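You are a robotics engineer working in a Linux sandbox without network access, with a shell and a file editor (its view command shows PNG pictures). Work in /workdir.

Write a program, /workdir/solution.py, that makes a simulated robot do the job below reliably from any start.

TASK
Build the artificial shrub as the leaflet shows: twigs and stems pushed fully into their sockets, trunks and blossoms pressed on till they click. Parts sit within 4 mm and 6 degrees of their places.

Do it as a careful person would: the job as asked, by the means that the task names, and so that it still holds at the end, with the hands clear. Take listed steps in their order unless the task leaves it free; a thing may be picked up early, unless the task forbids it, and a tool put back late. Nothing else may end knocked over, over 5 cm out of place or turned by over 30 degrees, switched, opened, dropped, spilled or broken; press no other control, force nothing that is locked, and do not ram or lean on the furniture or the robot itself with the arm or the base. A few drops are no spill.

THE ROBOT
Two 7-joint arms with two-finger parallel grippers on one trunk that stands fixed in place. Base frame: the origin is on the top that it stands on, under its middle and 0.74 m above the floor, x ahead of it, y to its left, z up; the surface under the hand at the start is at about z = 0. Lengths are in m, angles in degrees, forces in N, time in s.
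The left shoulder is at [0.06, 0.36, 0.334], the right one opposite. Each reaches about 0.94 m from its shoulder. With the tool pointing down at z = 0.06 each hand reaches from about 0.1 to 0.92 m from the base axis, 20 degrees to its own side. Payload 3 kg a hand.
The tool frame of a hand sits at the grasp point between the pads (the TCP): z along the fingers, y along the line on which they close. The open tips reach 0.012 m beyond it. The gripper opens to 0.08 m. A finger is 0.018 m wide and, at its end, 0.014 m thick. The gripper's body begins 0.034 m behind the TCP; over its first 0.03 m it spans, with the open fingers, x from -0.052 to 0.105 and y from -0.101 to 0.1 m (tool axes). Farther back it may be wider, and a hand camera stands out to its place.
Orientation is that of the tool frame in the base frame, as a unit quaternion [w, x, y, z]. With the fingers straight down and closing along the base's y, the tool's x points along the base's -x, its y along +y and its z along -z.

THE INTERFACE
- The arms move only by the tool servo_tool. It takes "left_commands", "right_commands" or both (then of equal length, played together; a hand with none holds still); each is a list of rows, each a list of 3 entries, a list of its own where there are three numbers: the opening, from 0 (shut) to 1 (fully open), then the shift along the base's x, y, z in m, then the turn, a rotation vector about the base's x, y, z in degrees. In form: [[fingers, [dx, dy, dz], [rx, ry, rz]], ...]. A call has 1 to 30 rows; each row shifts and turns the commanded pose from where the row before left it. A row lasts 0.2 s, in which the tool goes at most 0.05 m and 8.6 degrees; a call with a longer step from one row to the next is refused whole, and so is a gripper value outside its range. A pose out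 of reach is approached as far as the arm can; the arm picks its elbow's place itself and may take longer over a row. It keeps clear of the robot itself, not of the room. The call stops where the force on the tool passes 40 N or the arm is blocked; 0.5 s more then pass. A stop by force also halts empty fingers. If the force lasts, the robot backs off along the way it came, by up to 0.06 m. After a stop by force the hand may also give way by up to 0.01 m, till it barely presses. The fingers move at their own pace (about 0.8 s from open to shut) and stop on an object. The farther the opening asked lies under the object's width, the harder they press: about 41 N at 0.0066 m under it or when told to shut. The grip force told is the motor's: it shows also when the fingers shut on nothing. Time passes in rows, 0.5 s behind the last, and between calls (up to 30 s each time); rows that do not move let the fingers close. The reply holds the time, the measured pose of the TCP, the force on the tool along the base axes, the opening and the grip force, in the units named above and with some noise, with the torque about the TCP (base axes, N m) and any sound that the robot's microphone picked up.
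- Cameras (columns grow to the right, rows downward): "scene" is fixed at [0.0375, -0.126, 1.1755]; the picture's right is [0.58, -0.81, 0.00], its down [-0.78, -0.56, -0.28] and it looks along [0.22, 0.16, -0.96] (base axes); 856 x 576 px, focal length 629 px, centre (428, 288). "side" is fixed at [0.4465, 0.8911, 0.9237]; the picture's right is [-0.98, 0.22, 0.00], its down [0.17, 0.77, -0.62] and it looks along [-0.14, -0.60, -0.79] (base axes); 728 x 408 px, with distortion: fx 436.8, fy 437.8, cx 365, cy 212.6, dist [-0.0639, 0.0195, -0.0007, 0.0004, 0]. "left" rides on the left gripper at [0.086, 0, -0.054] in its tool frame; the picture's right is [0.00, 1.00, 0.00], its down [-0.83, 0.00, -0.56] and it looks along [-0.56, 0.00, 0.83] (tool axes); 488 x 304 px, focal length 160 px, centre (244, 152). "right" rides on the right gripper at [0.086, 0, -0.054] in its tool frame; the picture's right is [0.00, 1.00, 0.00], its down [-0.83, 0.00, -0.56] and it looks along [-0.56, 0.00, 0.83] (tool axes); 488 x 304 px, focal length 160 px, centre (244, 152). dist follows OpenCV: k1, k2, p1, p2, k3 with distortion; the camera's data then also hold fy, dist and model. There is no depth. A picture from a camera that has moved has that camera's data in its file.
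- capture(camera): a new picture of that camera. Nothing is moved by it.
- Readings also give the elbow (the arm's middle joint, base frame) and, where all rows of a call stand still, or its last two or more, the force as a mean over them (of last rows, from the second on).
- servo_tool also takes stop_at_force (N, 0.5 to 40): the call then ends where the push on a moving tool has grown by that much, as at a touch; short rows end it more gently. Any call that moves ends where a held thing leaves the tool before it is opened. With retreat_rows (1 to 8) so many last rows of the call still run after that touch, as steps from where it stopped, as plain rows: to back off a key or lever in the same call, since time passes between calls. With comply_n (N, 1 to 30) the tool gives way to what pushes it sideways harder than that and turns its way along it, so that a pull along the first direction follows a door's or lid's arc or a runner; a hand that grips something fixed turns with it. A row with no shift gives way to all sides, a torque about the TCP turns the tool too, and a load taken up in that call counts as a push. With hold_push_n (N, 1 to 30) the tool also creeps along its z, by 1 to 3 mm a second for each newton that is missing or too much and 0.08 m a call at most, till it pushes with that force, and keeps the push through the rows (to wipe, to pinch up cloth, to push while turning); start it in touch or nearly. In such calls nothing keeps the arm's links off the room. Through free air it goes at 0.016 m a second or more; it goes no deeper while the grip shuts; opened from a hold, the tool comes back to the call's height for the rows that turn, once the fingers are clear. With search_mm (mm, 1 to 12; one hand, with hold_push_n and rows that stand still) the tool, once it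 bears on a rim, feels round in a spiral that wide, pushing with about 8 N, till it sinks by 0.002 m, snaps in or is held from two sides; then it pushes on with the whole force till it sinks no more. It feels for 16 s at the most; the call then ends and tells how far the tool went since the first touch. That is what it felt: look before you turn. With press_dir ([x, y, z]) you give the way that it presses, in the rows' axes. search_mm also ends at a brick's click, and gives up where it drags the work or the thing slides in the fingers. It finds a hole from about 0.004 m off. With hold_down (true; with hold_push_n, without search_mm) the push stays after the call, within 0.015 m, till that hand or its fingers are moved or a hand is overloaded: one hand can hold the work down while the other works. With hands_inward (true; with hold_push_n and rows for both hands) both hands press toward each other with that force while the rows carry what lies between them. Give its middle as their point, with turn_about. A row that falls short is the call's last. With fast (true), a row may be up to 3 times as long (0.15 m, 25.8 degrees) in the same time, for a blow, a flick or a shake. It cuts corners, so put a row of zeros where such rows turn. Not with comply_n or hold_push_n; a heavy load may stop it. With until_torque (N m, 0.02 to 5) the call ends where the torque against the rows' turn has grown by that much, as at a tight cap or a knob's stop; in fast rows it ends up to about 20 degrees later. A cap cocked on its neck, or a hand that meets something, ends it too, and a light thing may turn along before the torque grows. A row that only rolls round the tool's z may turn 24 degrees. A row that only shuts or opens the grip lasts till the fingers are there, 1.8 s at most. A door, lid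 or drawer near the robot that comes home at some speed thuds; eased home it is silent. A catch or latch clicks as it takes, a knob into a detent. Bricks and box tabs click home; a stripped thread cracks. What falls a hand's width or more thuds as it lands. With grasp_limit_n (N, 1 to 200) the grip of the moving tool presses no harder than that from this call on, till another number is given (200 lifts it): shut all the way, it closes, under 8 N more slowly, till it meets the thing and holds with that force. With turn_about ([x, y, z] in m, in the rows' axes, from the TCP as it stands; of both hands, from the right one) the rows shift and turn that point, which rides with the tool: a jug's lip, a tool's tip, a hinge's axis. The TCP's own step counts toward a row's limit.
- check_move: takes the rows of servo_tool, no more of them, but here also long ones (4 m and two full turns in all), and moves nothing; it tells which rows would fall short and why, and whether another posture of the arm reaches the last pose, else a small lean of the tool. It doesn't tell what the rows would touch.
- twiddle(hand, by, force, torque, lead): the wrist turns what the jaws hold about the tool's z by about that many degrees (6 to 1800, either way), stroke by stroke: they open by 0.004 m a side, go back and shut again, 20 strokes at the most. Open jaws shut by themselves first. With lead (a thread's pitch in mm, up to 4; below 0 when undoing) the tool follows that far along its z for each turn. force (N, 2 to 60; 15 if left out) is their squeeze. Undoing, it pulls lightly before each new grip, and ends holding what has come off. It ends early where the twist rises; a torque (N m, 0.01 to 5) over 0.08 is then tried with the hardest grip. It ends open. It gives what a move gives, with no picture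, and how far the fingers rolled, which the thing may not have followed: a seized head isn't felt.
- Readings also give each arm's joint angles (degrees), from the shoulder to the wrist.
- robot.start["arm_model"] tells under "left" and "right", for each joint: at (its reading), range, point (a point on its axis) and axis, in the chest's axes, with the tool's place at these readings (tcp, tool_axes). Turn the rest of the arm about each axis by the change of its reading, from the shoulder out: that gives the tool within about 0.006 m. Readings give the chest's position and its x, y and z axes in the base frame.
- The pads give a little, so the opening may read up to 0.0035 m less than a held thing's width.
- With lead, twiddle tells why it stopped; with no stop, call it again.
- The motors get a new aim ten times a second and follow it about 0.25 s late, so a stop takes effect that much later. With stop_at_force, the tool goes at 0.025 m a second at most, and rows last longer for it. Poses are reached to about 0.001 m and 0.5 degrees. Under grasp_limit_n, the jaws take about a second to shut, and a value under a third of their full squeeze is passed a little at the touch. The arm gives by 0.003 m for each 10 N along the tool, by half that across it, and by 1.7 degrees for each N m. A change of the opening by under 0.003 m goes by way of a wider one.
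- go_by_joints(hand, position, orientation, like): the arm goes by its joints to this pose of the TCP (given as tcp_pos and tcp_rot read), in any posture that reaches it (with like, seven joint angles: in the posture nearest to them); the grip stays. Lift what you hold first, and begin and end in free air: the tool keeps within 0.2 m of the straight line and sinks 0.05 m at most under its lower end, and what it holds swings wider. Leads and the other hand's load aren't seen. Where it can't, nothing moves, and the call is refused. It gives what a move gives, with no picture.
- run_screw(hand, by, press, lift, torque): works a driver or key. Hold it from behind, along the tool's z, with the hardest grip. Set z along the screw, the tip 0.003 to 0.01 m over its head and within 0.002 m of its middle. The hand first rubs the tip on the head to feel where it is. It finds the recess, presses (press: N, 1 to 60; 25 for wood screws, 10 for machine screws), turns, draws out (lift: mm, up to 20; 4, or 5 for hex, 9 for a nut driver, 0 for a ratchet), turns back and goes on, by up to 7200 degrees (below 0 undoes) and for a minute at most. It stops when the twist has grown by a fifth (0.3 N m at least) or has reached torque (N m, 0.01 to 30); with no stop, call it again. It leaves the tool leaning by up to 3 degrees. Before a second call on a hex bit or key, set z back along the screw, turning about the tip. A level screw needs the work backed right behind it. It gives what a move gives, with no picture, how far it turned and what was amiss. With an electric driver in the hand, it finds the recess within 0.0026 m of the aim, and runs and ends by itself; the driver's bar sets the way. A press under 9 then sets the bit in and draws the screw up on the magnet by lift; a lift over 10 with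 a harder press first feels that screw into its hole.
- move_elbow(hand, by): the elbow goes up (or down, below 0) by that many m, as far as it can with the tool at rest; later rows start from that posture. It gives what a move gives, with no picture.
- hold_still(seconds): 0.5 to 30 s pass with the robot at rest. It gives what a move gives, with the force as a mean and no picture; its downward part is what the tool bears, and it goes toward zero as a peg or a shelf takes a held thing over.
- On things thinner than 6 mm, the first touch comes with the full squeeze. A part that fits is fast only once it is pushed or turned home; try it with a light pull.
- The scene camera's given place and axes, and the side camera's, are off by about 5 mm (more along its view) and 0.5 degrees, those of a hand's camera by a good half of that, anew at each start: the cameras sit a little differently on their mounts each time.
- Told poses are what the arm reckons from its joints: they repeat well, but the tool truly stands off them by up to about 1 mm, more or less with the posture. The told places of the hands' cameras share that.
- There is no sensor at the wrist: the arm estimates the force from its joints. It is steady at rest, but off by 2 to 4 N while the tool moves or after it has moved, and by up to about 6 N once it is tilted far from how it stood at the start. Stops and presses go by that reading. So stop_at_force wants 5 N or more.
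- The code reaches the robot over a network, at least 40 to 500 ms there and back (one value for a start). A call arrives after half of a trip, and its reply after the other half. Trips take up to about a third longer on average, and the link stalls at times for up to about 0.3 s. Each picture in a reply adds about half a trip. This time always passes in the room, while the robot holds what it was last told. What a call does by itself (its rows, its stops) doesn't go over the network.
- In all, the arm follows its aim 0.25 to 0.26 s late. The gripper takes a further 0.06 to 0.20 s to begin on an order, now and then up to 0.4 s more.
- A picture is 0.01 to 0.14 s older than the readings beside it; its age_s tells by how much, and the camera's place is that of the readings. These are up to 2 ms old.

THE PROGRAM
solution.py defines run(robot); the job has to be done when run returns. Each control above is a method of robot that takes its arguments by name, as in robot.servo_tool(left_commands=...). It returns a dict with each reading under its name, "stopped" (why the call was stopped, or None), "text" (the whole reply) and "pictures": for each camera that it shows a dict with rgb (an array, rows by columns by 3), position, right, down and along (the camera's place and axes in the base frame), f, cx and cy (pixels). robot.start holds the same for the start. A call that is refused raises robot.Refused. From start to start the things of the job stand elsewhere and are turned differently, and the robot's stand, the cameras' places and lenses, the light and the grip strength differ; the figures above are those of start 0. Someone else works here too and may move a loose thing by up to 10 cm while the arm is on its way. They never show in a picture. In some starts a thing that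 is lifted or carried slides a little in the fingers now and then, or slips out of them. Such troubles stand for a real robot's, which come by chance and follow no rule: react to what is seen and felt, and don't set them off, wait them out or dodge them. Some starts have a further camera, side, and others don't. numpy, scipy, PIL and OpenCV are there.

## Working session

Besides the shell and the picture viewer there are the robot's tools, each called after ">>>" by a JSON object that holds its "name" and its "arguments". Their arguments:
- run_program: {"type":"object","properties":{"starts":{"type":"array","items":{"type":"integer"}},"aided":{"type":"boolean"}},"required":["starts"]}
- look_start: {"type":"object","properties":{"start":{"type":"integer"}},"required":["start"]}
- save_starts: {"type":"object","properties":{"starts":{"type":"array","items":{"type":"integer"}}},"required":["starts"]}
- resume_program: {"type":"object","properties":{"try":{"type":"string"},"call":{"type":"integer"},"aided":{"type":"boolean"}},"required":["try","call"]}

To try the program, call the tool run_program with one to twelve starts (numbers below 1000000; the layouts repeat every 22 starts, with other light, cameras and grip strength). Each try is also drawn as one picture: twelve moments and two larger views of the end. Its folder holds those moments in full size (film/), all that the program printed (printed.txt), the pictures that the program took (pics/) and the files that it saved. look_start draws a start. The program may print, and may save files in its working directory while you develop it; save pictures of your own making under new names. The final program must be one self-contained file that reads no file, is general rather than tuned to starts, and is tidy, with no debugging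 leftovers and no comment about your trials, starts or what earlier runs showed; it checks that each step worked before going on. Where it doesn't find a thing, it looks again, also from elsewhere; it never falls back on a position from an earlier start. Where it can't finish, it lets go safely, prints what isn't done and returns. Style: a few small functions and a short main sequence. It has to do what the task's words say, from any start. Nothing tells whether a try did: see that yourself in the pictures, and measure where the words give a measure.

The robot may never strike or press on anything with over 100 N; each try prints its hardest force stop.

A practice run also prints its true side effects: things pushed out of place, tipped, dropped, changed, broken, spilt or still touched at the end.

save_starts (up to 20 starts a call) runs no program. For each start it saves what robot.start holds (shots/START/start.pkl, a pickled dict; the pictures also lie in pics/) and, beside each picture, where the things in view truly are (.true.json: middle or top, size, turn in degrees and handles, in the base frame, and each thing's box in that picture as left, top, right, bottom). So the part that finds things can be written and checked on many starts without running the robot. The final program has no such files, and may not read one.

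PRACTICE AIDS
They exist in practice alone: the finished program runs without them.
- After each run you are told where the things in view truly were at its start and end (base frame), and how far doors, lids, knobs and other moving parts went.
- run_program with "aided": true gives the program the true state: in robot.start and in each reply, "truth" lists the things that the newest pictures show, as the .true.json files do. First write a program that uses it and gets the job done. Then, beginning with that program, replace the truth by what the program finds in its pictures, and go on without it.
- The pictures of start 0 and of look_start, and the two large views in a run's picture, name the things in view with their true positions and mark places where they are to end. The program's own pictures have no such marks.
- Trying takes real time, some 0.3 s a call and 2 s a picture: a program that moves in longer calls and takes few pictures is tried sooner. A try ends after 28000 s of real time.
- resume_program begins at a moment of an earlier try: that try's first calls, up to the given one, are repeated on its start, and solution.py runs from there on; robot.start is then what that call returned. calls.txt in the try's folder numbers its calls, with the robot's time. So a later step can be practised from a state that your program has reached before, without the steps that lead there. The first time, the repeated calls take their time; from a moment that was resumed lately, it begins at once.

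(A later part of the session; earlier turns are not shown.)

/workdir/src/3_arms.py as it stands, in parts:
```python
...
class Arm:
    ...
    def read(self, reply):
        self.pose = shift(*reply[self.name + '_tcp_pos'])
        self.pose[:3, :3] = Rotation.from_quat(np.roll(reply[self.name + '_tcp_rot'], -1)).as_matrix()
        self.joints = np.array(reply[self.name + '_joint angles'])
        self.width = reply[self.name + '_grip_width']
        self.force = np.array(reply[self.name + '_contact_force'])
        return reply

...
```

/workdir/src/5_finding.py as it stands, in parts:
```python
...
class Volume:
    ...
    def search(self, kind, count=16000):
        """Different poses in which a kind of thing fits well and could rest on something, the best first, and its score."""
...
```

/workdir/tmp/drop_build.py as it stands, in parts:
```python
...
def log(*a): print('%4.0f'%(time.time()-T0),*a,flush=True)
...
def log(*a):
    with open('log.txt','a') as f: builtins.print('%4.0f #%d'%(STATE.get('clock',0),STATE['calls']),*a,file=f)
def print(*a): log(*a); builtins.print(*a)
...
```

```bash
cd /workdir; cp old/solution_085.py solution.py; for r in 150 152 134 139; do echo == $r; grep -E 'closer|WITHHELD|FALSE|Setback|DROP|trouble' runs/087_start$r/log.txt | cut -c1-120; done
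```

```text
== 150
 180 #113 DROP lower [0.321 0.051 0.111]
 181 #114 Setback: dropped on purpose.
 238 #160 WITHHELD twig [ 0.512 -0.002  0.027]
 238 #160 WITHHELD lower [0.462 0.074 0.026]
 238 #160 WITHHELD stem [ 0.303 -0.079  0.019]
 296 #177 closer lower [0.461 0.073 0.026] 6 0.62
 340 #201 closer twig [ 0.512 -0.002  0.027] 6 0.55
 385 #224 closer stem [ 0.303 -0.079  0.019] 6 0.60
 784 #500 DROP twig [0.375 0.049 0.165]
 786 #501 Setback: dropped on purpose.
 844 #546 WITHHELD twig [ 0.555 -0.019  0.038]
 900 #564 closer twig [ 0.554 -0.018  0.037] 6 0.58
 924 #581 Setback: the left arm was stopped.
 978 #625 WITHHELD twig [0.551 0.001 0.026]
1036 #644 closer twig [0.55  0.002 0.027] 6 0.56
1494 #1002 FALSE TEST
1554 #1020 closer upper [-0.088  0.094  0.001] 3 0.14
== 152
  60 #45 WITHHELD stem [ 0.397 -0.456  0.037]
  60 #45 WITHHELD lower [0.104 0.192 0.026]
 129 #65 closer stem [ 0.397 -0.455  0.037] 5 0.68
 179 #90 closer lower [0.104 0.192 0.025] 5 0.61
 658 #421 DROP upper [0.271 0.025 0.214]
 660 #422 Setback: dropped on purpose.
 717 #463 WITHHELD stem [ 0.396 -0.456  0.036]
 717 #463 WITHHELD upper [0.271 0.052 0.027]
 778 #489 closer upper [0.271 0.052 0.027] 6 0.77
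 829 #516 closer stem [ 0.397 -0.455  0.036] 5 0.74
 862 #534 DROP upper [ 0.308 -0.125  0.204]
 863 #535 Setback: dropped on purpose.
 920 #576 WITHHELD stem [ 0.397 -0.455  0.036]
 920 #576 WITHHELD upper [0.219 0.053 0.04 ]
 974 #597 closer stem [ 0.396 -0.455  0.037] 5 0.77
1030 #627 closer upper [0.219 0.054 0.039] 6 0.67
1061 #645 DROP upper [0.267 0.093 0.18 ]
1062 #646 Setback: dropped on purpose.
1119 #687 WITHHELD stem [ 0.396 -0.455  0.037]
1119 #687 WITHHELD upper [0.284 0.124 0.009]
1176 #706 closer stem [ 0.396 -0.455  0.036] 5 0.79
1221 #728 closer upper [ 0.739 -0.179  0.02 ] 3 0.35
1246 #736 Setback: the upper is not where it was.
1306 #778 WITHHELD stem [ 0.396 -0.455  0.037]
1306 #778 WITHHELD upper [0.284 0.123 0.01 ]
1378 #800 closer stem [ 0.397 -0.455  0.036] 5 0.75
1427 #829 closer upper [0.284 0.123 0.009] 6 0.75
1874 #1153 FALSE TEST
1935 #1174 closer upper [0.739 0.166 0.015] 4 0.24
1957 #1187 closer lower [ 0.677 -0.771  0.05 ] 2 0.03
== 134
 255 #168 DROP stem [ 0.219 -0.116  0.26 ]
 257 #169 Setback: dropped on purpose.
 316 #215 WITHHELD stem [ 0.19  -0.117  0.02 ]
 316 #215 WITHHELD upper [ 0.122 -0.159  0.009]
 383 #236 closer upper [0.744 0.137 0.01 ] 4 0.18
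 447 #270 closer stem [ 0.19  -0.117  0.02 ] 6 0.66
 447 #270 Setback: no upper is to be seen.
 504 #311 WITHHELD stem [ 0.19  -0.117  0.02 ]
 504 #311 WITHHELD upper [ 0.749 -0.081 -0.   ]
 567 #330 closer upper [ 0.749 -0.144  0.002] 3 0.20
 630 #363 closer stem [ 0.19  -0.117  0.02 ] 6 0.61
 777 #463 DROP twig [ 0.321 -0.088  0.128]
 778 #464 Setback: dropped on purpose.
 838 #508 WITHHELD twig [0.304 0.073 0.028]
 838 #508 WITHHELD stem [ 0.19  -0.117  0.021]
 838 #508 WITHHELD upper [ 0.123 -0.16   0.009]
 903 #529 closer twig [0.304 0.073 0.027] 6 0.59
 966 #565 closer upper [ 0.122 -0.159  0.01 ] 5 0.65
1031 #602 closer stem [ 0.189 -0.117  0.019] 5 0.62
1174 #707 Setback: the upper is not where it was.
1247 #758 WITHHELD upper [ 0.122 -0.159  0.01 ]
1247 #758 WITHHELD stem [ 0.191 -0.117  0.022]
1297 #778 closer stem [ 0.189 -0.117  0.02 ] 4 0.60
1388 #825 closer upper [ 0.117 -0.17   0.014] 5 0.09
1388 #825 Setback: no loose upper is to be seen.
1459 #871 WITHHELD upper [ 0.123 -0.159  0.01 ]
1459 #871 WITHHELD stem [ 0.19  -0.117  0.021]
1536 #898 closer upper [ 0.122 -0.159  0.009] 4 0.72
1608 #937 closer stem [ 0.189 -0.117  0.02 ] 5 0.60
1617 #944 Setback: the upper is not where it was.
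1680 #991 WITHHELD upper [ 0.123 -0.159  0.011]
1680 #991 WITHHELD stem [ 0.19  -0.117  0.021]
1758 #1022 closer stem [ 0.19  -0.117  0.019] 5 0.59
1779 #1032 closer upper [-0.082 -0.581  0.012] 1 0.02
1779 #1032 Setback: no loose upper is to be seen.
1831 #1074 WITHHELD stem [ 0.19  -0.117  0.021]
1912 #1104 closer stem [ 0.189 -0.117  0.02 ] 5 0.61
1981 #1141 closer upper [ 0.122 -0.159  0.01 ] 5 0.69
1992 #1148 Setback: the upper is not where it was.
2056 #1193 WITHHELD stem [ 0.19  -0.117  0.02 ]
2056 #1193 WITHHELD upper [ 0.123 -0.159  0.01 ]
2114 #1219 closer upper [ 0.122 -0.159  0.009] 4 0.76
2177 #1252 closer stem [ 0.189 -0.117  0.02 ] 5 0.61
2643 #1604 FALSE TEST
2704 #1629 closer upper [0.737 0.181 0.029] 5 0.12
2752 #1656 closer lower [0.738 0.262 0.023] 5 0.10
== 139
  54 #41 WITHHELD lower [0.107 0.489 0.03 ]
 106 #54 closer lower [0.107 0.489 0.029] 3 0.56
 305 #186 DROP twig [0.57  0.211 0.03 ]
 307 #187 Setback: dropped on purpose.
 314 #192 Setback: the right arm fell short.
 321 #197 Setback: the right arm fell short.
 328 #202 Setback: the right arm fell short.
 335 #207 Setback: the right arm fell short.
 342 #212 Setback: the right arm fell short.
 357 #223 Setback: the twig is not where it was.
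 411 #262 WITHHELD twig [ 0.409 -0.056  0.039]
 411 #262 WITHHELD stem [ 0.487 -0.055  0.021]
 469 #286 closer twig [ 0.409 -0.056  0.039] 6 0.61
 510 #309 closer stem [ 0.487 -0.055  0.02 ] 5 0.64
 572 #349 DROP twig [ 0.45  -0.085  0.057]
 574 #350 Setback: dropped on purpose.
 636 #394 WITHHELD stem [ 0.487 -0.055  0.021]
 636 #394 WITHHELD twig [ 0.395 -0.019  0.045]
 694 #420 closer stem [ 0.487 -0.055  0.021] 6 0.68
 742 #444 closer twig [ 0.395 -0.02   0.045] 6 0.64
 764 #458 DROP twig [ 0.407 -0.068  0.046]
 766 #459 Setback: dropped on purpose.
 827 #500 WITHHELD stem [ 0.487 -0.055  0.02 ]
 827 #500 WITHHELD twig [0.409 0.049 0.026]
 882 #523 closer twig [0.408 0.049 0.028] 6 0.59
 930 #547 closer stem [ 0.487 -0.055  0.02 ] 6 0.58
1557 #1002 FALSE TEST
1614 #1016 closer upper [ 0.746 -0.459  0.01 ] 2 0.14
1649 #1032 closer lower [-0.071  0.057  0.023] 2 0.10
```

```bash
cd /workdir; grep -v 'settle\|confirm' runs/087_start139/log.txt | awk '$2>="#180" && $2<="#224" && length($2)==4' | cut -c1-260 | head -50; awk '$1>=184 && $1<=215' runs/087_start139/moves.txt | cut -c1-220
```

```text
 299 #182   width 0.0227 F [-0.5 -0.6  0.5]
 302 #185   in hand [ 0.1 -0.1 -0.2  0.1 -0.1  0. ] 0.78 -> 0.79
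 302 #185 ASIDE twig [[0.0, 0.0, 1.0], [0.57, 0.21, 0.0]] 12
 305 #186 DROP twig [0.57  0.211 0.03 ]
 307 #187 Setback: dropped on purpose.
 309 #188 ASIDE twig [[0.0, 0.0, 1.0], [0.51, 0.3, 0.0]] 12
 314 #191     miss [-0.3 -0.6 -4.8] [ 0.2 -0.3  0.1]
 314 #192     miss [-0.6 -1.  -4.8] [ 0.4 -0.3  0.1]
 314 #192 Setback: the right arm fell short.
 315 #193 ASIDE twig [[0.0, 0.0, 1.0], [0.57, 0.12, 0.0]] 12
 320 #196     miss [-0.5 -0.5 -4.4] [ 0.4 -0.2  0. ]
 321 #197     miss [-0.7 -0.9 -4.3] [ 0.1 -0.1  0. ]
 321 #197 Setback: the right arm fell short.
 322 #198 ASIDE twig [[0.0, 0.0, 1.0], [0.51, 0.09, 0.0]] 12
 327 #201     miss [-0.9 -0.9 -4. ] [ 0.1 -0.1 -0.1]
 328 #202     miss [-0.5 -0.7 -4. ] [ 0.4 -0.3 -0.1]
 328 #202 Setback: the right arm fell short.
 329 #203 ASIDE twig [[-0.0, -0.0, 1.0], [0.45, 0.33, 0.0]] 12
 334 #206     miss [-0.4 -0.5 -4.2] [ 0.1 -0.1 -0.2]
 335 #207     miss [-0.1 -0.7 -4.2] [ 0.4 -0.1 -0.2]
 335 #207 Setback: the right arm fell short.
 336 #208 ASIDE twig [[-0.0, -0.0, 1.0], [0.51, 0.24, 0.0]] 12
 341 #211     miss [-0.2 -0.5 -4.1] [-0.   0.   0.2]
 342 #212     miss [-0.1 -0.7 -4. ] [ 0.4 -0.1 -0.3]
 342 #212 Setback: the right arm fell short.
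 343 #213 ASIDE twig [[-0.0, 0.0, 1.0], [0.45, -0.12, 0.0]] 12
 351 #217     miss [-0.6 -0.7 -3.6] [-0.  -0.  -0.1]
 352 #218     miss [-0.7 -0.3 -3.4] [ 0.2 -0.2  0. ]
 353 #219       reply servo_tool stopped in row 4 (right hand): the force on the tool changed by as much as was asked; the commanded pose now lies on the row's line, as far along as the tool got
 357 #223 Setback: the twig is not where it was.
184 servo_tool ['right_commands'] [-77.5, -20.0, -2.0, 115.1, -0.7, 84.9, 0.8] [60.7, 18.8, -12.6, 114.4, 5.4, 47.5, -25.7] [0.1387, 0.8001, 0.5008] [0.4586, 0.0929, 0.2001] 0.0416 0.0224
186 go_by_joints right [-77.5, -20.0, -2.0, 115.1, -0.7, 84.9, 0.8] [53.6, 51.4, -8.6, 65.5, 7.4, 63.6, -15.1] [0.1387, 0.8001, 0.5008] [0.5703, 0.2107, 0.1624] 0.0416 0.0224
187 servo_tool ['right_commands'] [-77.5, -20.0, -2.0, 115.1, -0.7, 84.9, 0.8] [53.7, 51.4, -8.6, 65.6, 7.4, 63.6, -15.1] [0.1387, 0.8001, 0.5008] [0.5701, 0.2108, 0.1625] 0.0416 0.0801
188 servo_tool ['right_commands'] [-77.5, -20.0, -2.0, 115.1, -0.7, 84.9, 0.8] [53.7, 51.4, -8.6, 65.6, 7.4, 63.6, -15.1] [0.1387, 0.8001, 0.5008] [0.5701, 0.2107, 0.1624] 0.0416 0.0315
189 go_by_joints right [-77.5, -20.0, -2.0, 115.1, -0.7, 84.9, 0.8] [55.7, 49.1, -9.4, 67.3, 4.9, 62.0, -15.0] [0.1387, 0.8001, 0.5008] [0.5637, 0.2203, 0.1825] 0.0416 0.0315
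190 go_by_joints right [-77.5, -20.0, -2.0, 115.1, -0.7, 84.9, 0.8] [58.6, 64.1, -6.8, 42.4, 6.0, 73.9, -6.1] [0.1384, 0.8002, 0.5008] [0.5105, 0.3, 0.1623] 0.0416 0.0315
191 servo_tool ['right_commands'] [-77.5, -20.0, -2.0, 115.1, -0.7, 84.9, 0.8] [58.7, 63.9, -6.7, 42.9, 6.0, 73.3, -6.1] [0.1386, 0.8, 0.5009] [0.5105, 0.3011, 0.1625] 0.0416 0.0315
192 servo_tool ['right_commands'] [-77.5, -20.0, -2.0, 115.1, -0.7, 84.9, 0.8] [58.6, 64.0, -6.6, 42.7, 6.0, 73.3, -6.1] [0.1386, 0.8, 0.5009] [0.5108, 0.3015, 0.1625] 0.0416 0.0315
193 servo_tool ['right_commands'] [-77.5, -20.0, -2.0, 115.1, -0.7, 84.9, 0.8] [58.6, 64.0, -6.6, 42.8, 6.1, 73.2, -6.1] [0.1386, 0.8, 0.5009] [0.5108, 0.3015, 0.1625] 0.0416 0.0315
194 go_by_joints right [-77.5, -20.0, -2.0, 115.1, -0.7, 84.9, 0.8] [58.3, 62.8, -7.2, 42.7, 5.4, 75.8, -5.2] [0.1386, 0.8001, 0.5008] [0.5159, 0.2912, 0.1753] 0.0416 0.0315
195 go_by_joints right [-77.5, -20.0, -2.0, 115.1, -0.7, 84.9, 0.8] [49.5, 37.4, -7.6, 90.0, 5.7, 52.9, -20.0] [0.1388, 0.8, 0.5008] [0.5703, 0.1197, 0.1624] 0.0416 0.0315
196 servo_tool ['right_commands'] [-77.5, -20.0, -2.0, 115.1, -0.7, 84.9, 0.8] [49.4, 37.5, -7.5, 89.9, 5.8, 52.7, -20.0] [0.1386, 0.8001, 0.5008] [0.5707, 0.121, 0.1621] 0.0416 0.0315
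197 servo_tool ['right_commands'] [-77.5, -20.0, -2.0, 115.1, -0.7, 84.9, 0.8] [49.5, 37.7, -7.5, 89.5, 5.6, 53.0, -19.9] [0.1386, 0.8, 0.5009] [0.5709, 0.1214, 0.162] 0.0416 0.0315
198 servo_tool ['right_commands'] [-77.5, -20.0, -2.0, 115.1, -0.7, 84.9, 0.8] [49.5, 37.7, -7.5, 89.6, 5.6, 53.0, -19.9] [0.1386, 0.8001, 0.5009] [0.5709, 0.1214, 0.162] 0.0416 0.0315
199 go_by_joints right [-77.5, -20.0, -2.0, 115.1, -0.7, 84.9, 0.8] [50.4, 36.4, -6.4, 90.9, 6.4, 52.3, -19.0] [0.1388, 0.8, 0.5008] [0.5519, 0.1378, 0.1679] 0.0416 0.0315
200 go_by_joints right [-77.5, -20.1, -2.0, 115.1, -0.7, 84.9, 0.8] [51.7, 27.0, -7.2, 107.4, 4.4, 46.0, -17.7] [0.1388, 0.8, 0.5008] [0.51, 0.0902, 0.1629] 0.0416 0.0315
201 servo_tool ['right_commands'] [-77.5, -20.0, -2.0, 115.1, -0.7, 84.9, 0.8] [51.6, 27.3, -7.1, 107.1, 4.5, 45.8, -17.8] [0.1386, 0.8001, 0.5008] [0.5111, 0.0914, 0.1617] 0.0416 0.0315
202 servo_tool ['right_commands'] [-77.5, -20.0, -2.0, 115.1, -0.7, 84.9, 0.8] [51.6, 27.2, -7.1, 107.5, 4.5, 45.3, -17.8] [0.1386, 0.8001, 0.5008] [0.5107, 0.0912, 0.1617] 0.0416 0.0315
203 servo_tool ['right_commands'] [-77.5, -20.0, -2.0, 115.1, -0.7, 84.9, 0.8] [51.6, 27.2, -7.1, 107.5, 4.5, 45.3, -17.8] [0.1386, 0.8001, 0.5008] [0.5107, 0.0912, 0.1617] 0.0416 0.0315
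204 go_by_joints right [-77.5, -20.1, -2.0, 115.1, -0.7, 84.9, 0.8] [51.0, 27.7, -6.8, 104.2, 3.8, 49.1, -19.4] [0.1387, 0.8001, 0.5008] [0.5187, 0.0944, 0.1744] 0.0416 0.0315
205 go_by_joints right [-77.5, -20.0, -2.0, 115.1, -0.7, 84.9, 0.8] [62.0, 60.6, -3.0, 48.4, 2.6, 71.2, -30.2] [0.1385, 0.8002, 0.5008] [0.4501, 0.3305, 0.163] 0.0416 0.0315
206 servo_tool ['right_commands'] [-77.5, -20.0, -2.0, 115.1, -0.7, 84.9, 0.8] [62.0, 60.8, -2.9, 48.3, 2.6, 71.0, -30.2] [0.1387, 0.8, 0.5009] [0.4504, 0.331, 0.1619] 0.0416 0.0315
207 servo_tool ['right_commands'] [-77.5, -20.0, -2.0, 115.1, -0.7, 84.9, 0.8] [62.0, 60.4, -2.9, 49.1, 2.6, 70.3, -30.1] [0.1386, 0.8, 0.5009] [0.4501, 0.3312, 0.1619] 0.0416 0.0315
208 servo_tool ['right_commands'] [-77.5, -20.0, -2.0, 115.1, -0.7, 84.9, 0.8] [61.9, 60.9, -2.8, 48.1, 2.5, 71.0, -30.6] [0.1386, 0.8, 0.5009] [0.4502, 0.3315, 0.1619] 0.0416 0.0315
209 go_by_joints right [-77.5, -20.0, -2.0, 115.1, -0.7, 84.9, 0.8] [62.5, 58.5, -2.6, 50.9, 2.5, 70.3, -29.7] [0.1388, 0.8001, 0.5007] [0.4413, 0.3334, 0.1734] 0.0416 0.0315
210 go_by_joints right [-77.4, -20.0, -2.0, 115.1, -0.7, 84.9, 0.8] [56.8, 47.5, -5.4, 72.1, 4.5, 60.8, -39.2] [0.1389, 0.8, 0.5007] [0.5106, 0.2402, 0.1625] 0.0416 0.0315
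211 servo_tool ['right_commands'] [-77.5, -20.0, -2.0, 115.1, -0.7, 84.9, 0.8] [56.9, 47.6, -5.3, 72.1, 4.4, 60.5, -39.1] [0.1384, 0.8002, 0.5008] [0.5102, 0.241, 0.1618] 0.0416 0.0315
212 servo_tool ['right_commands'] [-77.4, -20.0, -2.0, 115.1, -0.7, 84.9, 0.8] [56.9, 47.4, -5.3, 72.5, 4.6, 60.0, -38.7] [0.1384, 0.8002, 0.5008] [0.5101, 0.2412, 0.1617] 0.0416 0.0315
213 servo_tool ['right_commands'] [-77.5, -20.0, -2.0, 115.1, -0.7, 84.9, 0.8] [56.9, 47.4, -5.3, 72.6, 4.6, 60.0, -38.7] [0.1384, 0.8002, 0.5008] [0.5101, 0.2412, 0.1617] 0.0416 0.0315
214 go_by_joints right [-77.4, -20.0, -2.0, 115.1, -0.7, 84.9, 0.8] [48.8, 21.6, -6.4, 108.5, -3.6, 50.4, 14.5] [0.1386, 0.8001, 0.5007] [0.5273, 0.0574, 0.2071] 0.0416 0.0315
215 go_by_joints right [-77.4, -20.0, -2.0, 115.1, -0.7, 84.9, 0.8] [44.1, 0.4, -9.3, 138.0, -9.2, 42.3, 57.4] [0.1386, 0.8001, 0.5007] [0.4669, -0.0922, 0.209] 0.0416 0.0315
```

```bash
cd /workdir; cat src/3_arms.py
```

```text
# ---------------------------------------------------------------- the arms

DOWN = turn(Y, 180)
LEAST_WRIST_BEND = 6
WIDE_OPEN = 0.08
STIFFNESS = 3000
BERTH = 0.029
LEVERS = np.radians([0.65, 0.65, 0.5, 0.55, 0.35, 0.35, 0.12])
Plan = namedtuple('Plan', 'cost posture tag')
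UPPER_ARM, FOREARM, WRIST_TO_TCP = np.array([[0.0825, 0, 0.316], [-0.0825, 0, 0.384], [-0.088, 0, 0.207]])
POLE = np.vstack([np.linspace((-0.015, 0, 0.08, 0.025), (-0.17, 0, 0.8, 0.025), 24), (-0.15, 0, 0.88, 0.12),
                  np.linspace((-0.12, 0, 0.087, 0.03), (0.052, 0, 0.087, 0.03), 9), (0, 0, 0.02, 0.055), (0, 0, 0.05, 0.045)])


def about(axis, radians):
    """Rotation matrices about one axis."""
    (x, y, z), radians = axis, radians[:, None, None]
    cross = np.array([(0, -z, y), (z, 0, -x), (-y, x, 0)])
    return np.eye(3) + np.sin(radians) * cross + (1 - np.cos(radians)) * (cross @ cross)


def camera_pose(picture):
    pose = shift(*picture['position'])
    pose[:3, :3] = Rotation.from_matrix(np.transpose([picture[k] for k in ('right', 'down', 'along')])).as_matrix()
    return pose


def hand_balls(width):
    """The hand as balls (x, y, z, radius) in the tool frame."""
    balls = [(x, y, -0.046, 0.013) for x in (-0.008, 0.008) for y in np.linspace(-0.09, 0.09, 11)]
    balls += [(0, y, -0.063, 0.026) for y in np.linspace(-0.078, 0.078, 7)]
    balls += [(0, y, -0.088, 0.03) for y in np.linspace(-0.075, 0.075, 7)]
    balls += [(-0.038, 0, -0.056, 0.019), (-0.038, 0, -0.072, 0.019), (0.093, 0, -0.065, 0.019),
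              (0.066, 0, -0.076, 0.009), (0.048, 0, -0.083, 0.009), (0, 0.07, -0.125, 0.03), (0, -0.07, -0.125, 0.03)]
    balls += [(0, 0, z, 0.048) for z in (-0.14, -0.175, -0.21, -0.25)]
    for side in (-1, 1):
        balls += [(x, side * (width / 2 + 0.007), z, 0.0072) for x in (-0.003, 0.003) for z in (0.0055, -0.004)]
        balls += [(0, side * (width / 2 + 0.013), -0.016, 0.011), (0, side * (width / 2 + 0.017), -0.027, 0.012)]
    return np.array(balls)


@functools.cache
def part_balls(kind):
    points = thin_out(CLOUDS[kind], 0.01)
    return np.c_[points, np.full(len(points), 0.002)]


def gap_between(a, b):
    """Least gap between two sets of balls; the first may be a stack of sets."""
    distance = np.sqrt(np.maximum((a[..., :3] ** 2).sum(-1)[..., None] + (b[..., :3] ** 2).sum(-1)[..., None, :]
                                  - 2 * a[..., :3] @ np.swapaxes(b[..., :3], -1, -2), 0))
    return (distance - a[..., 3, None] - b[..., None, :, 3]).min((-1, -2))


class Obstacles:
    """What a hand has to keep clear of: the table, the room round it, points on things, and the rest of the robot.

    The berths are a little wider than is needed, the more so round the robot, so some of them may be dared.
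    """

    def __init__(self, points, balls, floor, dared):
        self.tree = cKDTree(points, compact_nodes=False, balanced_tree=False)
        self.balls, self.floor, self.dared = balls, floor, dared

    def gap(self, balls):
        x, y, z, radius = np.moveaxis(balls, -1, 0)
        things = self.tree.query(balls[..., :3], eps=0.05, distance_upper_bound=0.1)[0] - 0.001 + self.dared / 5
        room = np.maximum(np.minimum(0.47 - abs(x - 0.32), 0.9 - abs(y)), z - 0.3)
        return (np.minimum(np.minimum(things, room), z - self.floor + 0.002) - radius).min(-1)


class Arm:
    def __init__(self, robot, name):
        self.robot, self.name = robot, name
        model = robot.start['arm_model'][name]
        self.low, self.high = np.array(model['range'], float).T
        self.low[5] = LEAST_WRIST_BEND
        self.shoulder = np.add(robot.start['chest position'], model['point'][0])
        self.mirror = np.sign(model['axis'][0][2])
        self.signs = np.where(np.arange(7) % 2, 1, self.mirror)
        self.opening, self.load, self.grey, self.slack, self.clicked = 1.0, None, None, play(), False
        self.grip = play(self)
        self.read(robot.start)
        self.aim = self.pose
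        self.camera = Frame(inverse(self.pose) @ camera_pose(robot.start['pictures'][name]), self)

    def at(self, view=None):
        """The tool's true pose: the told one, with the slack by which it is off in this posture."""
        pose, slack = view.tools[self] if view else (self.pose, self.slack)
        return pose @ slack.local

    def chain(self, view=None):
        return [(view.tools[self][1] if view else self.slack, self.at(view))]

    def read(self, reply):
        self.pose = shift(*reply[self.name + '_tcp_pos'])
        self.pose[:3, :3] = Rotation.from_quat(np.roll(reply[self.name + '_tcp_rot'], -1)).as_matrix()
        self.joints = np.array(reply[self.name + '_joint angles'])
        self.width = reply[self.name + '_grip_width']
        self.force = np.array(reply[self.name + '_contact_force'])
        return reply

    def postures(self, pose):
        """All joint angles that reach the pose, on a grid of the last joint."""
        a7 = np.radians(np.arange(self.low[6] + 2, self.high[6], 4)) * self.mirror
        r6 = pose[:3, :3] @ about(Z, -a7)
        wrist = pose[:3, 3] - r6 @ WRIST_TO_TCP - self.shoulder
        l1, l2 = np.linalg.norm(UPPER_ARM), np.linalg.norm(FOREARM)
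        with np.errstate(invalid='ignore', divide='ignore'):
            a4 = (np.arccos(((wrist ** 2).sum(1) - l1 ** 2 - l2 ** 2) / (2 * l1 * l2))
                  + np.arcsin(UPPER_ARM[0] / l1) - np.arcsin(FOREARM[0] / l2))
            ux = UPPER_ARM[0] * np.cos(a4) - UPPER_ARM[2] * np.sin(a4) + FOREARM[0]
            uz = UPPER_ARM[0] * np.sin(a4) + UPPER_ARM[2] * np.cos(a4) + FOREARM[2]
            v = np.einsum('nji,nj->ni', r6, wrist)
            a5 = np.arcsin(-v[:, 1] / ux)
        found = np.flatnonzero(np.isfinite(a5))
        if not len(found):
            return np.empty((0, 7))
        a5 = np.r_[a5[found], np.pi - a5[found]]
        a4, a7, r6, ux, uz, v = (value[np.r_[found, found]] for value in (a4, a7, r6, ux, uz, v))
        a6 = np.arctan2(ux * np.cos(a5), uz) - np.arctan2(v[:, 0], v[:, 2])
        r3 = r6 @ about(Y, -a6) @ about(Z, -a5) @ about(Y, -a4)
        a1, a2 = np.arctan2(r3[:, 1, 2], r3[:, 0, 2]), np.arccos(np.clip(r3[:, 2, 2], -1, 1))
        a3 = np.arctan2(r3[:, 2, 1], -r3[:, 2, 0])
        q = np.vstack([np.c_[a1, a2, a3, a4, a5, a6, a7], np.c_[a1 + np.pi, -a2, a3 + np.pi, a4, a5, a6, a7]])
        middle = (self.low + self.high) / 2
        q = (np.degrees(q) * self.signs - middle + 180) % 360 - 180 + middle
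        return q[self.leeway(q) > 3]

    def leeway(self, q):
        return np.minimum(q - self.low, self.high - q).min(-1)

    def body(self, q):
        """For each row of joint angles: the tool's pose, and balls for the column, upper arm and forearm."""
        a = np.radians(np.atleast_2d(q)) * self.signs
        r2 = about(Z, a[:, 0]) @ about(Y, a[:, 1])
        r3 = r2 @ about(Z, a[:, 2])
        r4 = r3 @ about(Y, a[:, 3])
        r5 = r4 @ about(Z, a[:, 4])
        r6 = r5 @ about(Y, a[:, 5])
        shoulder = np.tile(self.shoulder, (len(a), 1))
        elbow = shoulder + r3 @ UPPER_ARM
        wrist = elbow + r4 @ FOREARM
        tool = np.tile(np.eye(4), (len(a), 1, 1))
        tool[:, :3, :3], tool[:, :3, 3] = r6 @ about(Z, a[:, 6]), wrist + r6 @ WRIST_TO_TCP

        def balls(origin, axes, *rows):
            rows = np.array(rows) * (1, self.mirror, 1, 1)
            return np.dstack([origin[:, None] + rows[:, :3] @ np.swapaxes(axes, 1, 2), np.tile(rows[:, 3], (len(a), 1))])

        column = balls(shoulder, np.tile(np.eye(3), (len(a), 1, 1)), (-0.068, 0.008, -0.3, 0.082),
                       (0.007, 0.006, -0.282, 0.073), (0.005, 0.006, -0.228, 0.075), (0, 0, -0.173, 0.06))
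        turret = balls(shoulder, about(Z, a[:, 0]), (0, -0.012, -0.112, 0.06), (0, -0.005, -0.055, 0.066),
                       (0, -0.073, 0, 0.055), (0, 0.073, 0, 0.055), (0, 0, 0, 0.06))
        upper = np.hstack([balls(shoulder, r2, (0, 0.03, 0.07, 0.056), (0, 0, 0.13, 0.06), (0, 0, 0.19, 0.06)),
                           balls(elbow, r3, (-0.06, 0, -0.07, 0.062), (0, -0.055, 0, 0.06), (0, 0.055, 0, 0.06),
                                 (0, 0, 0, 0.06))])
        fore = np.hstack([balls(wrist, r5, (0, 0, -0.3, 0.064), (0, 0, -0.24, 0.062), (0, 0.03, -0.19, 0.055),
                                (0, 0.07, -0.14, 0.04), (0, 0.08, -0.1, 0.04), (0, 0.08, -0.05, 0.042),
                                (0, 0.073, 0, 0.052), (0, -0.006, -0.004, 0.058)),
                          balls(wrist, r6, (-0.045, 0, 0, 0.052))])
        return tool, np.hstack([column, turret]), upper, fore

    def held(self):
        """The load's pose in the tool frame."""
        return self.grip.local @ self.load.local

    def own_balls(self):
        """The hand and its load as balls in the tool frame."""
        hand = hand_balls(self.width)
        return np.vstack([hand, placed(self.held(), part_balls(self.load.kind))]) if self.load else hand

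    def all_balls(self, joints, berth=0.0):
        """The arm and the hand as balls, those of the arm larger by the berth."""
        tool, *links = self.body(joints)
        balls = np.hstack([*links, placed(tool, hand_balls(self.width))])[0]
        balls[balls[:, 3] >= 0.04, 3] += berth
        return balls

    def gaps(self, q, balls, obstacles):
        """For each row of joint angles: the gaps from the balls on the tool and from the links to things, and to the robot.

        Gaps to the robot itself have their margins taken off already, and so count tenfold.
        """
        tool, column, upper, fore = self.body(q)
        hand = placed(tool, balls)
        own = np.min([gap_between(np.hstack([upper, fore, hand]), obstacles.balls) - 0.004,
                      gap_between(hand, np.hstack([column, upper])) - BERTH, gap_between(fore[:, 2:], column) - BERTH,
                      gap_between(hand[:, balls[:, 2] > -0.12], fore[:, :6]) + 0.02], axis=0) + obstacles.dared
        return np.c_[obstacles.gap(hand), obstacles.gap(np.hstack([upper[:, 3:], fore])) - 0.012, 10 * own]

    def plan(self, poses, balls, obstacles, margin, tag=None):
        """The best way through poses that follow each other closely, or None."""
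        room = obstacles.gap(placed(np.array(poses), balls)).min()
        if room > margin and len(poses) > 1:
            room = min(room, obstacles.gap(placed(np.linspace(poses[:-1], poses[1:], 5)[1:-1], balls)).min())
        q = self.postures(poses[0]) if room > margin else ()
        if not len(q):
            return None
        cost = np.abs(q - self.joints).mean(1) / 200 - self.body(q)[2][:, -1, 2] + 60 * max(0.012 - room, 0)
        chain = [q]
        for pose in poses[1:]:
            options = self.postures(pose)
            if not len(options):
                return None
            distance = np.abs(q[:, None] - options).max(-1)
            q = options[distance.argmin(1)]
            cost += np.where(distance.min(1) > 30, np.inf, distance.min(1) / 100)
            chain.append(q)
        chain = np.array(chain)
        cost += np.maximum(20 - self.leeway(chain).min(0), 0) ** 2 / 200
        best = [i for i in np.argsort(cost)[:48:3] if np.isfinite(cost[i])]
        for some in filter(None, (best[:2], best[2:])):
            gaps = self.gaps(chain[:, some].reshape(-1, 7), balls, obstacles).reshape(len(poses), -1, 3).min((0, 2))
            costs = cost[some] + 20 * np.maximum(min(room, 0.03) - gaps, 0) + np.where(gaps > margin, 0, np.inf)
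            if np.isfinite(costs.min()):
                return Plan(costs.min(), chain[0, some[costs.argmin()]], tag)
        return None

    def stray(self, q):
        """A random posture near this one: either with any joints turned, or with the tool raised and hardly turned."""
        if RANDOM.random() < 0.5:
            return RANDOM.normal(q, RANDOM.choice((8, 20, 50)))
        here, *nudged = self.body(np.vstack([q, q + np.eye(7)]))[0]
        slopes = np.transpose([np.r_[(pose - here)[:3, 3], rotation_between(here, pose) / 300] for pose in nudged])
        way = RANDOM.normal((0, 0, 0.05, 0, 0, 0), 0.02)
        return q + slopes.T @ np.linalg.solve(slopes @ slopes.T + 1e-7 * np.eye(6), way)

    def route(self, goal, obstacles, effort):
        """Joint waypoints to the goal, by growing a tree from each end and shortening what they find."""
        balls, ends = self.own_balls(), np.array([self.joints, goal])
        end_gaps = self.gaps(ends, balls, obstacles) - 0.002

        def advance(a, b):
            """The farthest point on the line from a to b that is reached with the margin."""
            q = np.linspace(a, b, int(joint_distance(a, b) / 0.015) + 2)
            needed = np.minimum((end_gaps + 5 * margin * joint_distance(q[:, None], ends)[..., None]).min(1), margin)
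            for i in range(1, len(q), 8):
                blocked = (self.gaps(q[i:i + 8], balls, obstacles) < needed[i:i + 8]).any(1)
                if blocked.any():
                    return q[i + blocked.argmax() - 1]
            return b

        trees = [[[ends[0]]], [[ends[1]]]]
        aim = ends[0]
        for step in range(effort):
            margin, paths = max(0.03 - step / 10000, 0.008), []
            for tree in trees[::1 if step % 2 else -1]:
                paths.append(tree[joint_distance(np.array([path[-1] for path in tree]), aim).argmin()])
                aim, wanted = advance(paths[-1][-1], aim), aim
                if joint_distance(aim, paths[-1][-1]) > 0:
                    tree.append(paths[-1] + [aim])
            if aim is wanted:
                way = paths[0] + [aim] + paths[1][::-1]
                log('  route', step) if step > 60 else 0  #dbg
                return shorten(way if step % 2 else way[::-1], lambda a, b: advance(a, b) is b)[1:]
            tree = trees[step % 2]
            aim = np.clip(self.stray(tree[RANDOM.integers(len(tree))][-1]), self.low + 4, self.high - 4)
        raise NoWay(f'there is no free way for the {self.name} arm')

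    def travel(self, goal, obstacles, effort=5000):
        """Go by the joints to a posture, round the obstacles."""
        for _ in range(8):
            if all(self.follow(q, obstacles) for q in self.route(goal, obstacles, effort)):
                return
            if np.abs(self.body(goal)[0][0] - self.pose).max() < 0.015:
                return
        raise NoWay(f'the {self.name} arm did not get to its place')

    def follow(self, goal, obstacles):
        """Hop along the line to a posture, in shorter hops near things. Tells whether the arm kept to the line."""
        path = np.linspace(self.joints, goal, int(np.abs(goal - self.joints).max() / 5) + 2)
        tools, _, _, forearms = self.body(path)
        room = obstacles.gap(placed(tools, self.own_balls()))
        at = 0
        while at < len(path) - 1:
            end = at + 1
            while end + 1 < len(path) and is_direct(tools[at:end + 2, :3, 3]) and 5 * (end - at) < 20 + 1200 * room[at:end + 2].min():
                end += 1
            while not self.hop(tools[end], path[end]):
                if end == at + 1:
                    self.move(tools[end], 0.04)
                    break
                end = (at + end + 1) // 2
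            at = end
            if np.abs(self.body(self.joints)[3] - forearms[at]).max() > 0.03:
                log('off', self.name, path[at].round(), self.joints.round())  #dbg
                return False
        return True

    def hop(self, pose, like):
        """Go by the joints to a pose, in a posture like this one. Tells whether the robot agreed to."""
        try:
            reply = self.robot.go_by_joints(hand=self.name, position=pose[:3, 3].tolist(), like=like.tolist(),
                                            orientation=np.roll(Rotation.from_matrix(pose[:3, :3]).as_quat(), 1).tolist())
        except self.robot.Refused:
            log('refused', self.joints, like.round())  #dbg
            return False
        self.slack, self.aim = play(), pose
        self.take_in(reply)
        return True

    def take_in(self, reply, may_stop=False):
        self.read(reply)
        self.clicked |= 'snap' in reply['text']
        if reply['stopped']:
            self.aim = self.pose
            if not may_stop:
                raise Trouble(f'the {self.name} arm was stopped')
        return reply

    def servo(self, way, spin=0 * Z, rows=1, **options):
        """Shift and turn the commanded pose, in equal rows."""
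        steps = np.diff(np.round(np.linspace(0 * Z, way, rows + 1), 4), axis=0)
        spins = np.diff(np.round(np.linspace(0 * Z, spin, rows + 1), 1), axis=0)
        commands = [[self.opening, step.tolist(), spin.tolist()] for step, spin in zip(steps, spins)]
        place = self.aim[:3, 3] + steps.sum(0)
        self.aim = turn(spins.sum(0), 1) @ self.aim
        self.aim[:3, 3] = place
        return self.take_in(self.robot.servo_tool(**{self.name + '_commands': commands}, **options), 'stop_at_force' in options)

    def move(self, pose, step):
        """Move the tool straight through free air to a told pose. Returns by how much it missed."""
        way, spin = pose[:3, 3] - self.aim[:3, 3], rotation_between(self.aim, pose)
        self.servo(way, spin, int(min(max(np.linalg.norm(way) / step, np.linalg.norm(spin) / 6) + 1, 30)))
        miss = max(np.linalg.norm(self.lag()), np.linalg.norm(rotation_between(self.aim, self.pose)) / 600)
        if miss > 0.0012:
            log('    miss', (self.lag() * 1000).round(1), rotation_between(self.aim, self.pose).round(1))  #dbg
            self.aim = self.pose
        return miss

    def glide(self, pose, step=0.03):
        """Move the tool straight through free air, and make sure that it got there."""
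        pose = pose @ inverse(self.slack.local)
        if self.move(pose, step) > 0.0012 and self.move(pose, step) > 0.004:
            raise Trouble(f'the {self.name} arm fell short')

    def lag(self):
        """How far the tool is held back from where it was told to go."""
        return self.aim[:3, 3] - self.pose[:3, 3]

    def set_fingers(self, width, **options):
        self.opening = float(np.clip(width / WIDE_OPEN, 0, 1))
        return self.servo(0 * Z, **options)


def cheapest(options):
    return min(filter(None, options), key=lambda option: option.cost, default=None)


def joint_distance(a, b):
    return np.linalg.norm((a - b) * LEVERS, axis=-1)


def is_direct(path):
    """Whether a hop may take this path of the tool."""
    strays = np.linalg.norm(path - np.linspace(path[0], path[-1], len(path)), axis=1).max()
    return strays < 0.1 and path[:, 2].min() > min(path[0, 2], path[-1, 2]) - 0.03


def placed(poses, balls):
    """The balls of a frame at its pose, or at each of its poses."""
    centres = balls[:, :3] @ np.swapaxes(poses[..., :3, :3], -1, -2) + poses[..., None, :3, 3]
    return np.concatenate([centres, 0 * centres[..., :1] + balls[:, 3:]], -1)


def shorten(way, free):
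    for _ in range(2):
        dense = [q for a, b in zip(way, way[1:]) for q in (a, (a + b) / 2)] + [way[-1]]
        way, at = [dense[0]], 0
        while at < len(dense) - 1:
            at = next(i for i in range(len(dense) - 1, at, -1) if i == at + 1 or free(dense[at], dense[i]))
            way.append(dense[at])
        way.reverse()
    return way
```

```bash
cd /workdir; grep -B8 'Setback: the upper is not' runs/087_start134/log.txt | cut -c1-200; grep -A12 'PICK upper' runs/087_start134/log.txt | tail -30 | cut -c1-200; ls runs/087_start134/*upper*
```

```text
1150 #695     push to -0.6 F 4.7 lag 2.4
1150 #695   ended at -0.6 True False
1153 #698     settle twig [0.76]
1153 #698   seated 0.76 [ 0.  -0.   0.4 -2.1  0.8 -5.7]
1153 #698 CHECKPOINT 10 call 698
1153 #698 PICK upper [ 0.144 -0.124  0.012] left tilt 90 h 72 cost 4.0 None
1160 #701   route 187
1174 #707     settle upper [0.13 0.13 0.13 0.13 0.14]
1174 #707 Setback: the upper is not where it was.
--
1536 #898     settle upper [0.72]
1536 #898 closer upper [ 0.122 -0.159  0.009] 4 0.72
1608 #937     settle stem [0.6]
1608 #937 closer stem [ 0.189 -0.117  0.02 ] 5 0.60
1608 #937 CHECKPOINT 12 call 937
1608 #937 PICK upper [ 0.144 -0.124  0.011] left tilt 90 h 72 cost 3.9 None
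1609 #938   route 124
1617 #944     settle upper [0.1 0.1 0.1 0.1 0.1]
1617 #944 Setback: the upper is not where it was.
--
1959 #1128   route 87
1969 #1134   look: no way
1981 #1141     settle upper [0.69]
1981 #1141 closer upper [ 0.122 -0.159  0.01 ] 5 0.69
1981 #1141 CHECKPOINT 14 call 1141
1981 #1141 PICK upper [ 0.144 -0.124  0.012] left tilt 90 h 72 cost 4.1 None
1983 #1142   route 121
1992 #1148     settle upper [0.14 0.14 0.14 0.13 0.12]
1992 #1148 Setback: the upper is not where it was.
2186 #1259     settle upper [0.16 0.16 0.16 0.16 0.15]
2189 #1262     settle upper [0.16 0.16 0.16 0.16 0.15]
2191 #1263   width 0.0132 F [-1.2 -0.3  1.7]
2193 #1266     settle upper [0.5  0.49 0.49 0.49 0.47]
2193 #1266   in hand [-0.2  0.2  0.8  0.6  0.3 -0.1] 0.49 -> 0.50
2193 #1266 ASIDE upper [[-0.502, -0.865, -0.007], [0.546, 0.032, 0.01]] 12
2193 #1266   route 216
2212 #1276     settle upper [0.55 0.54 0.54 0.54 0.54]
2212 #1276 CHECKPOINT 16 call 1276
2212 #1276 PICK upper [0.548 0.035 0.011] left tilt -90 h 4 cost 0.1 None
2221 #1281     settle upper [0.37 0.37 0.37 0.38 0.38]
2223 #1284     settle upper [0.31 0.31 0.31 0.31 0.31]
2225 #1285   width 0.0124 F [-1.  -1.3  3.2]
2227 #1288     settle upper [0.5  0.5  0.5  0.5  0.48]
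2227 #1288   in hand [ 0.1 -0.   0.8  0.8  0.7  0.1] 0.48 -> 0.50
2230 #1290     settle upper [0.62]
2230 #1290   in hand [ 0.2  0.1  0.   0.6 -0.9  0.1] 0.61 -> 0.62
2230 #1290 PICK upper [0.42 0.   0.42] right tilt 0 h 70 cost -0.2 None
2239 #1294     settle upper [0.52 0.53 0.53 0.51 0.52]
2242 #1297     settle upper [0.62]
2243 #1298   width 0.0144 F [-0.3 -0.5  0.8]
2251 #1303     settle upper [0.61]
2251 #1303   in hand [-0.5  0.3  1.1  0.6 -0.1  1.2] 0.52 -> 0.61
2256 #1306     settle upper [0.69]
2256 #1306   in hand [ 0.5 -0.4 -0.5  0.2 -0.2 -0.6] 0.67 -> 0.69
2256 #1306     settle planter [0.64]
2256 #1306   measured 0.70 [ 0.7 -1.4 45.5] tilt 0.8 grip [-0.  -0.1 -0.1  0.4  0.2 -0.7]
2258 #1308   measured 0.70 [-0.2  0.4 27.7] tilt 0.1 grip [ 0.  -0.2 -0.1  0.4  0.1 -0.7]
2259 #1310   measured 0.71 [ 0.   0.3 19.8] tilt 0.1 grip [ 0.  -0.2 -0.1  0.4  0.1 -0.6]
2262 #1312     push to 15.2 F -0.8 lag 0.2
runs/087_start134/v288_upper.jpg
runs/087_start134/v289_upper.jpg
runs/087_start134/v290_upper.jpg
runs/087_start134/v291_upper.jpg
runs/087_start134/v292_upper.jpg
runs/087_start134/v293_upper.jpg
runs/087_start134/v294_upper.jpg
runs/087_start134/v295_upper.jpg
runs/087_start134/v296_upper.jpg
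runs/087_start134/v297_upper.jpg
runs/087_start134/v298_upper.jpg
runs/087_start134/v299_upper.jpg
runs/087_start134/v300_upper.jpg
runs/087_start134/v301_upper.jpg
runs/087_start134/v302_upper.jpg
```

```bash
cd /workdir; python - <<'E'
import cv2,numpy as np
ims=[cv2.imread(f'runs/087_start134/v{n}_upper.jpg') for n in (288,289,290,292,293)]
cv2.imwrite('tmp/a.png',np.hstack(ims))
E
```

```text
(no output)
```

View /workdir/tmp/a.png

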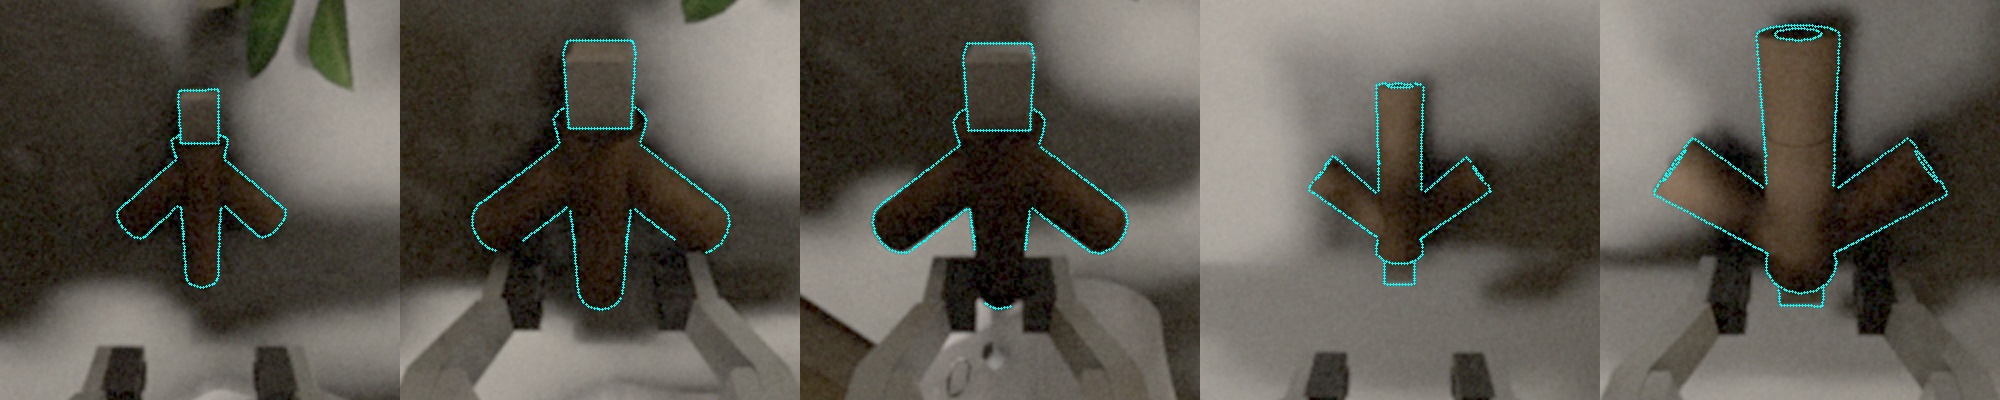

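```bash
cd /workdir; for f in runs/0[678]*/log.txt; do grep -B1 -E 'Setback: the .* is not where it was' $f | grep settle | sed "s#^#$(echo $f | cut -d/ -f2) #"; done | awk '{$2="";print}' | cut -c1-110 | tail -70; echo; python - <<'E'
import glob,re,numpy as np,collections
S=collections.defaultdict(list)
for f in glob.glob('/workdir/runs/0[78]*/log.txt'):
    L=open(f).read().split('\n')
    for i,l in enumerate(L):
        if ' PICK ' in l:
            for m in L[i+1:i+9]:
                if 'width' in m or 'Setback' in m: break
                r=re.search(r'settle (\w+) \[(.*)\]',m)
                if r and any('width' in x for x in L[i+1:i+9]): S[r[1]].append(max(map(float,r[2].split())))
for k,v in S.items(): print(k,len(v),np.sort(v)[:8],np.median(v))
E
```

```text
072_start86  #546 settle blossom [0.]
073_start104  #663 settle blossom [0.]
073_start106  #469 settle stem [0.04]
073_start89  #105 settle lower [0.]
073_start93  #82 settle ring [0.]
073_start99  #141 settle stem [0.01]
077_start109  #506 settle blossom [0.]
077_start111  #360 settle stem [0.]
077_start116  #492 settle blossom [0.]
078_start14  #705 settle blossom [0.]
078_start16  #507 settle twig [0.02]
078_start4  #68 settle ring [0.01]
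078_start8  #293 settle twig [0.09]
081_start4  #621 settle twig [0.]
087_start134  #707 settle upper [0.13 0.13 0.13 0.13 0.14]
087_start134  #944 settle upper [0.1 0.1 0.1 0.1 0.1]
087_start134  #1148 settle upper [0.14 0.14 0.14 0.13 0.12]
087_start139  #223 settle twig [0.01]
087_start152  #736 settle upper [0.07]

ring 86 [0.49 0.5  0.52 0.52 0.52 0.54 0.54 0.54] 0.68
lower 181 [0.08 0.39 0.43 0.46 0.47 0.47 0.47 0.47] 0.69
twig 637 [0.02 0.27 0.27 0.35 0.36 0.38 0.39 0.39] 0.75
upper 176 [0.   0.16 0.16 0.28 0.29 0.31 0.34 0.36] 0.64
stem 498 [0.28 0.31 0.31 0.32 0.36 0.38 0.38 0.4 ] 0.77
blossom 449 [0.   0.23 0.25 0.28 0.29 0.3  0.3  0.31] 0.46
```

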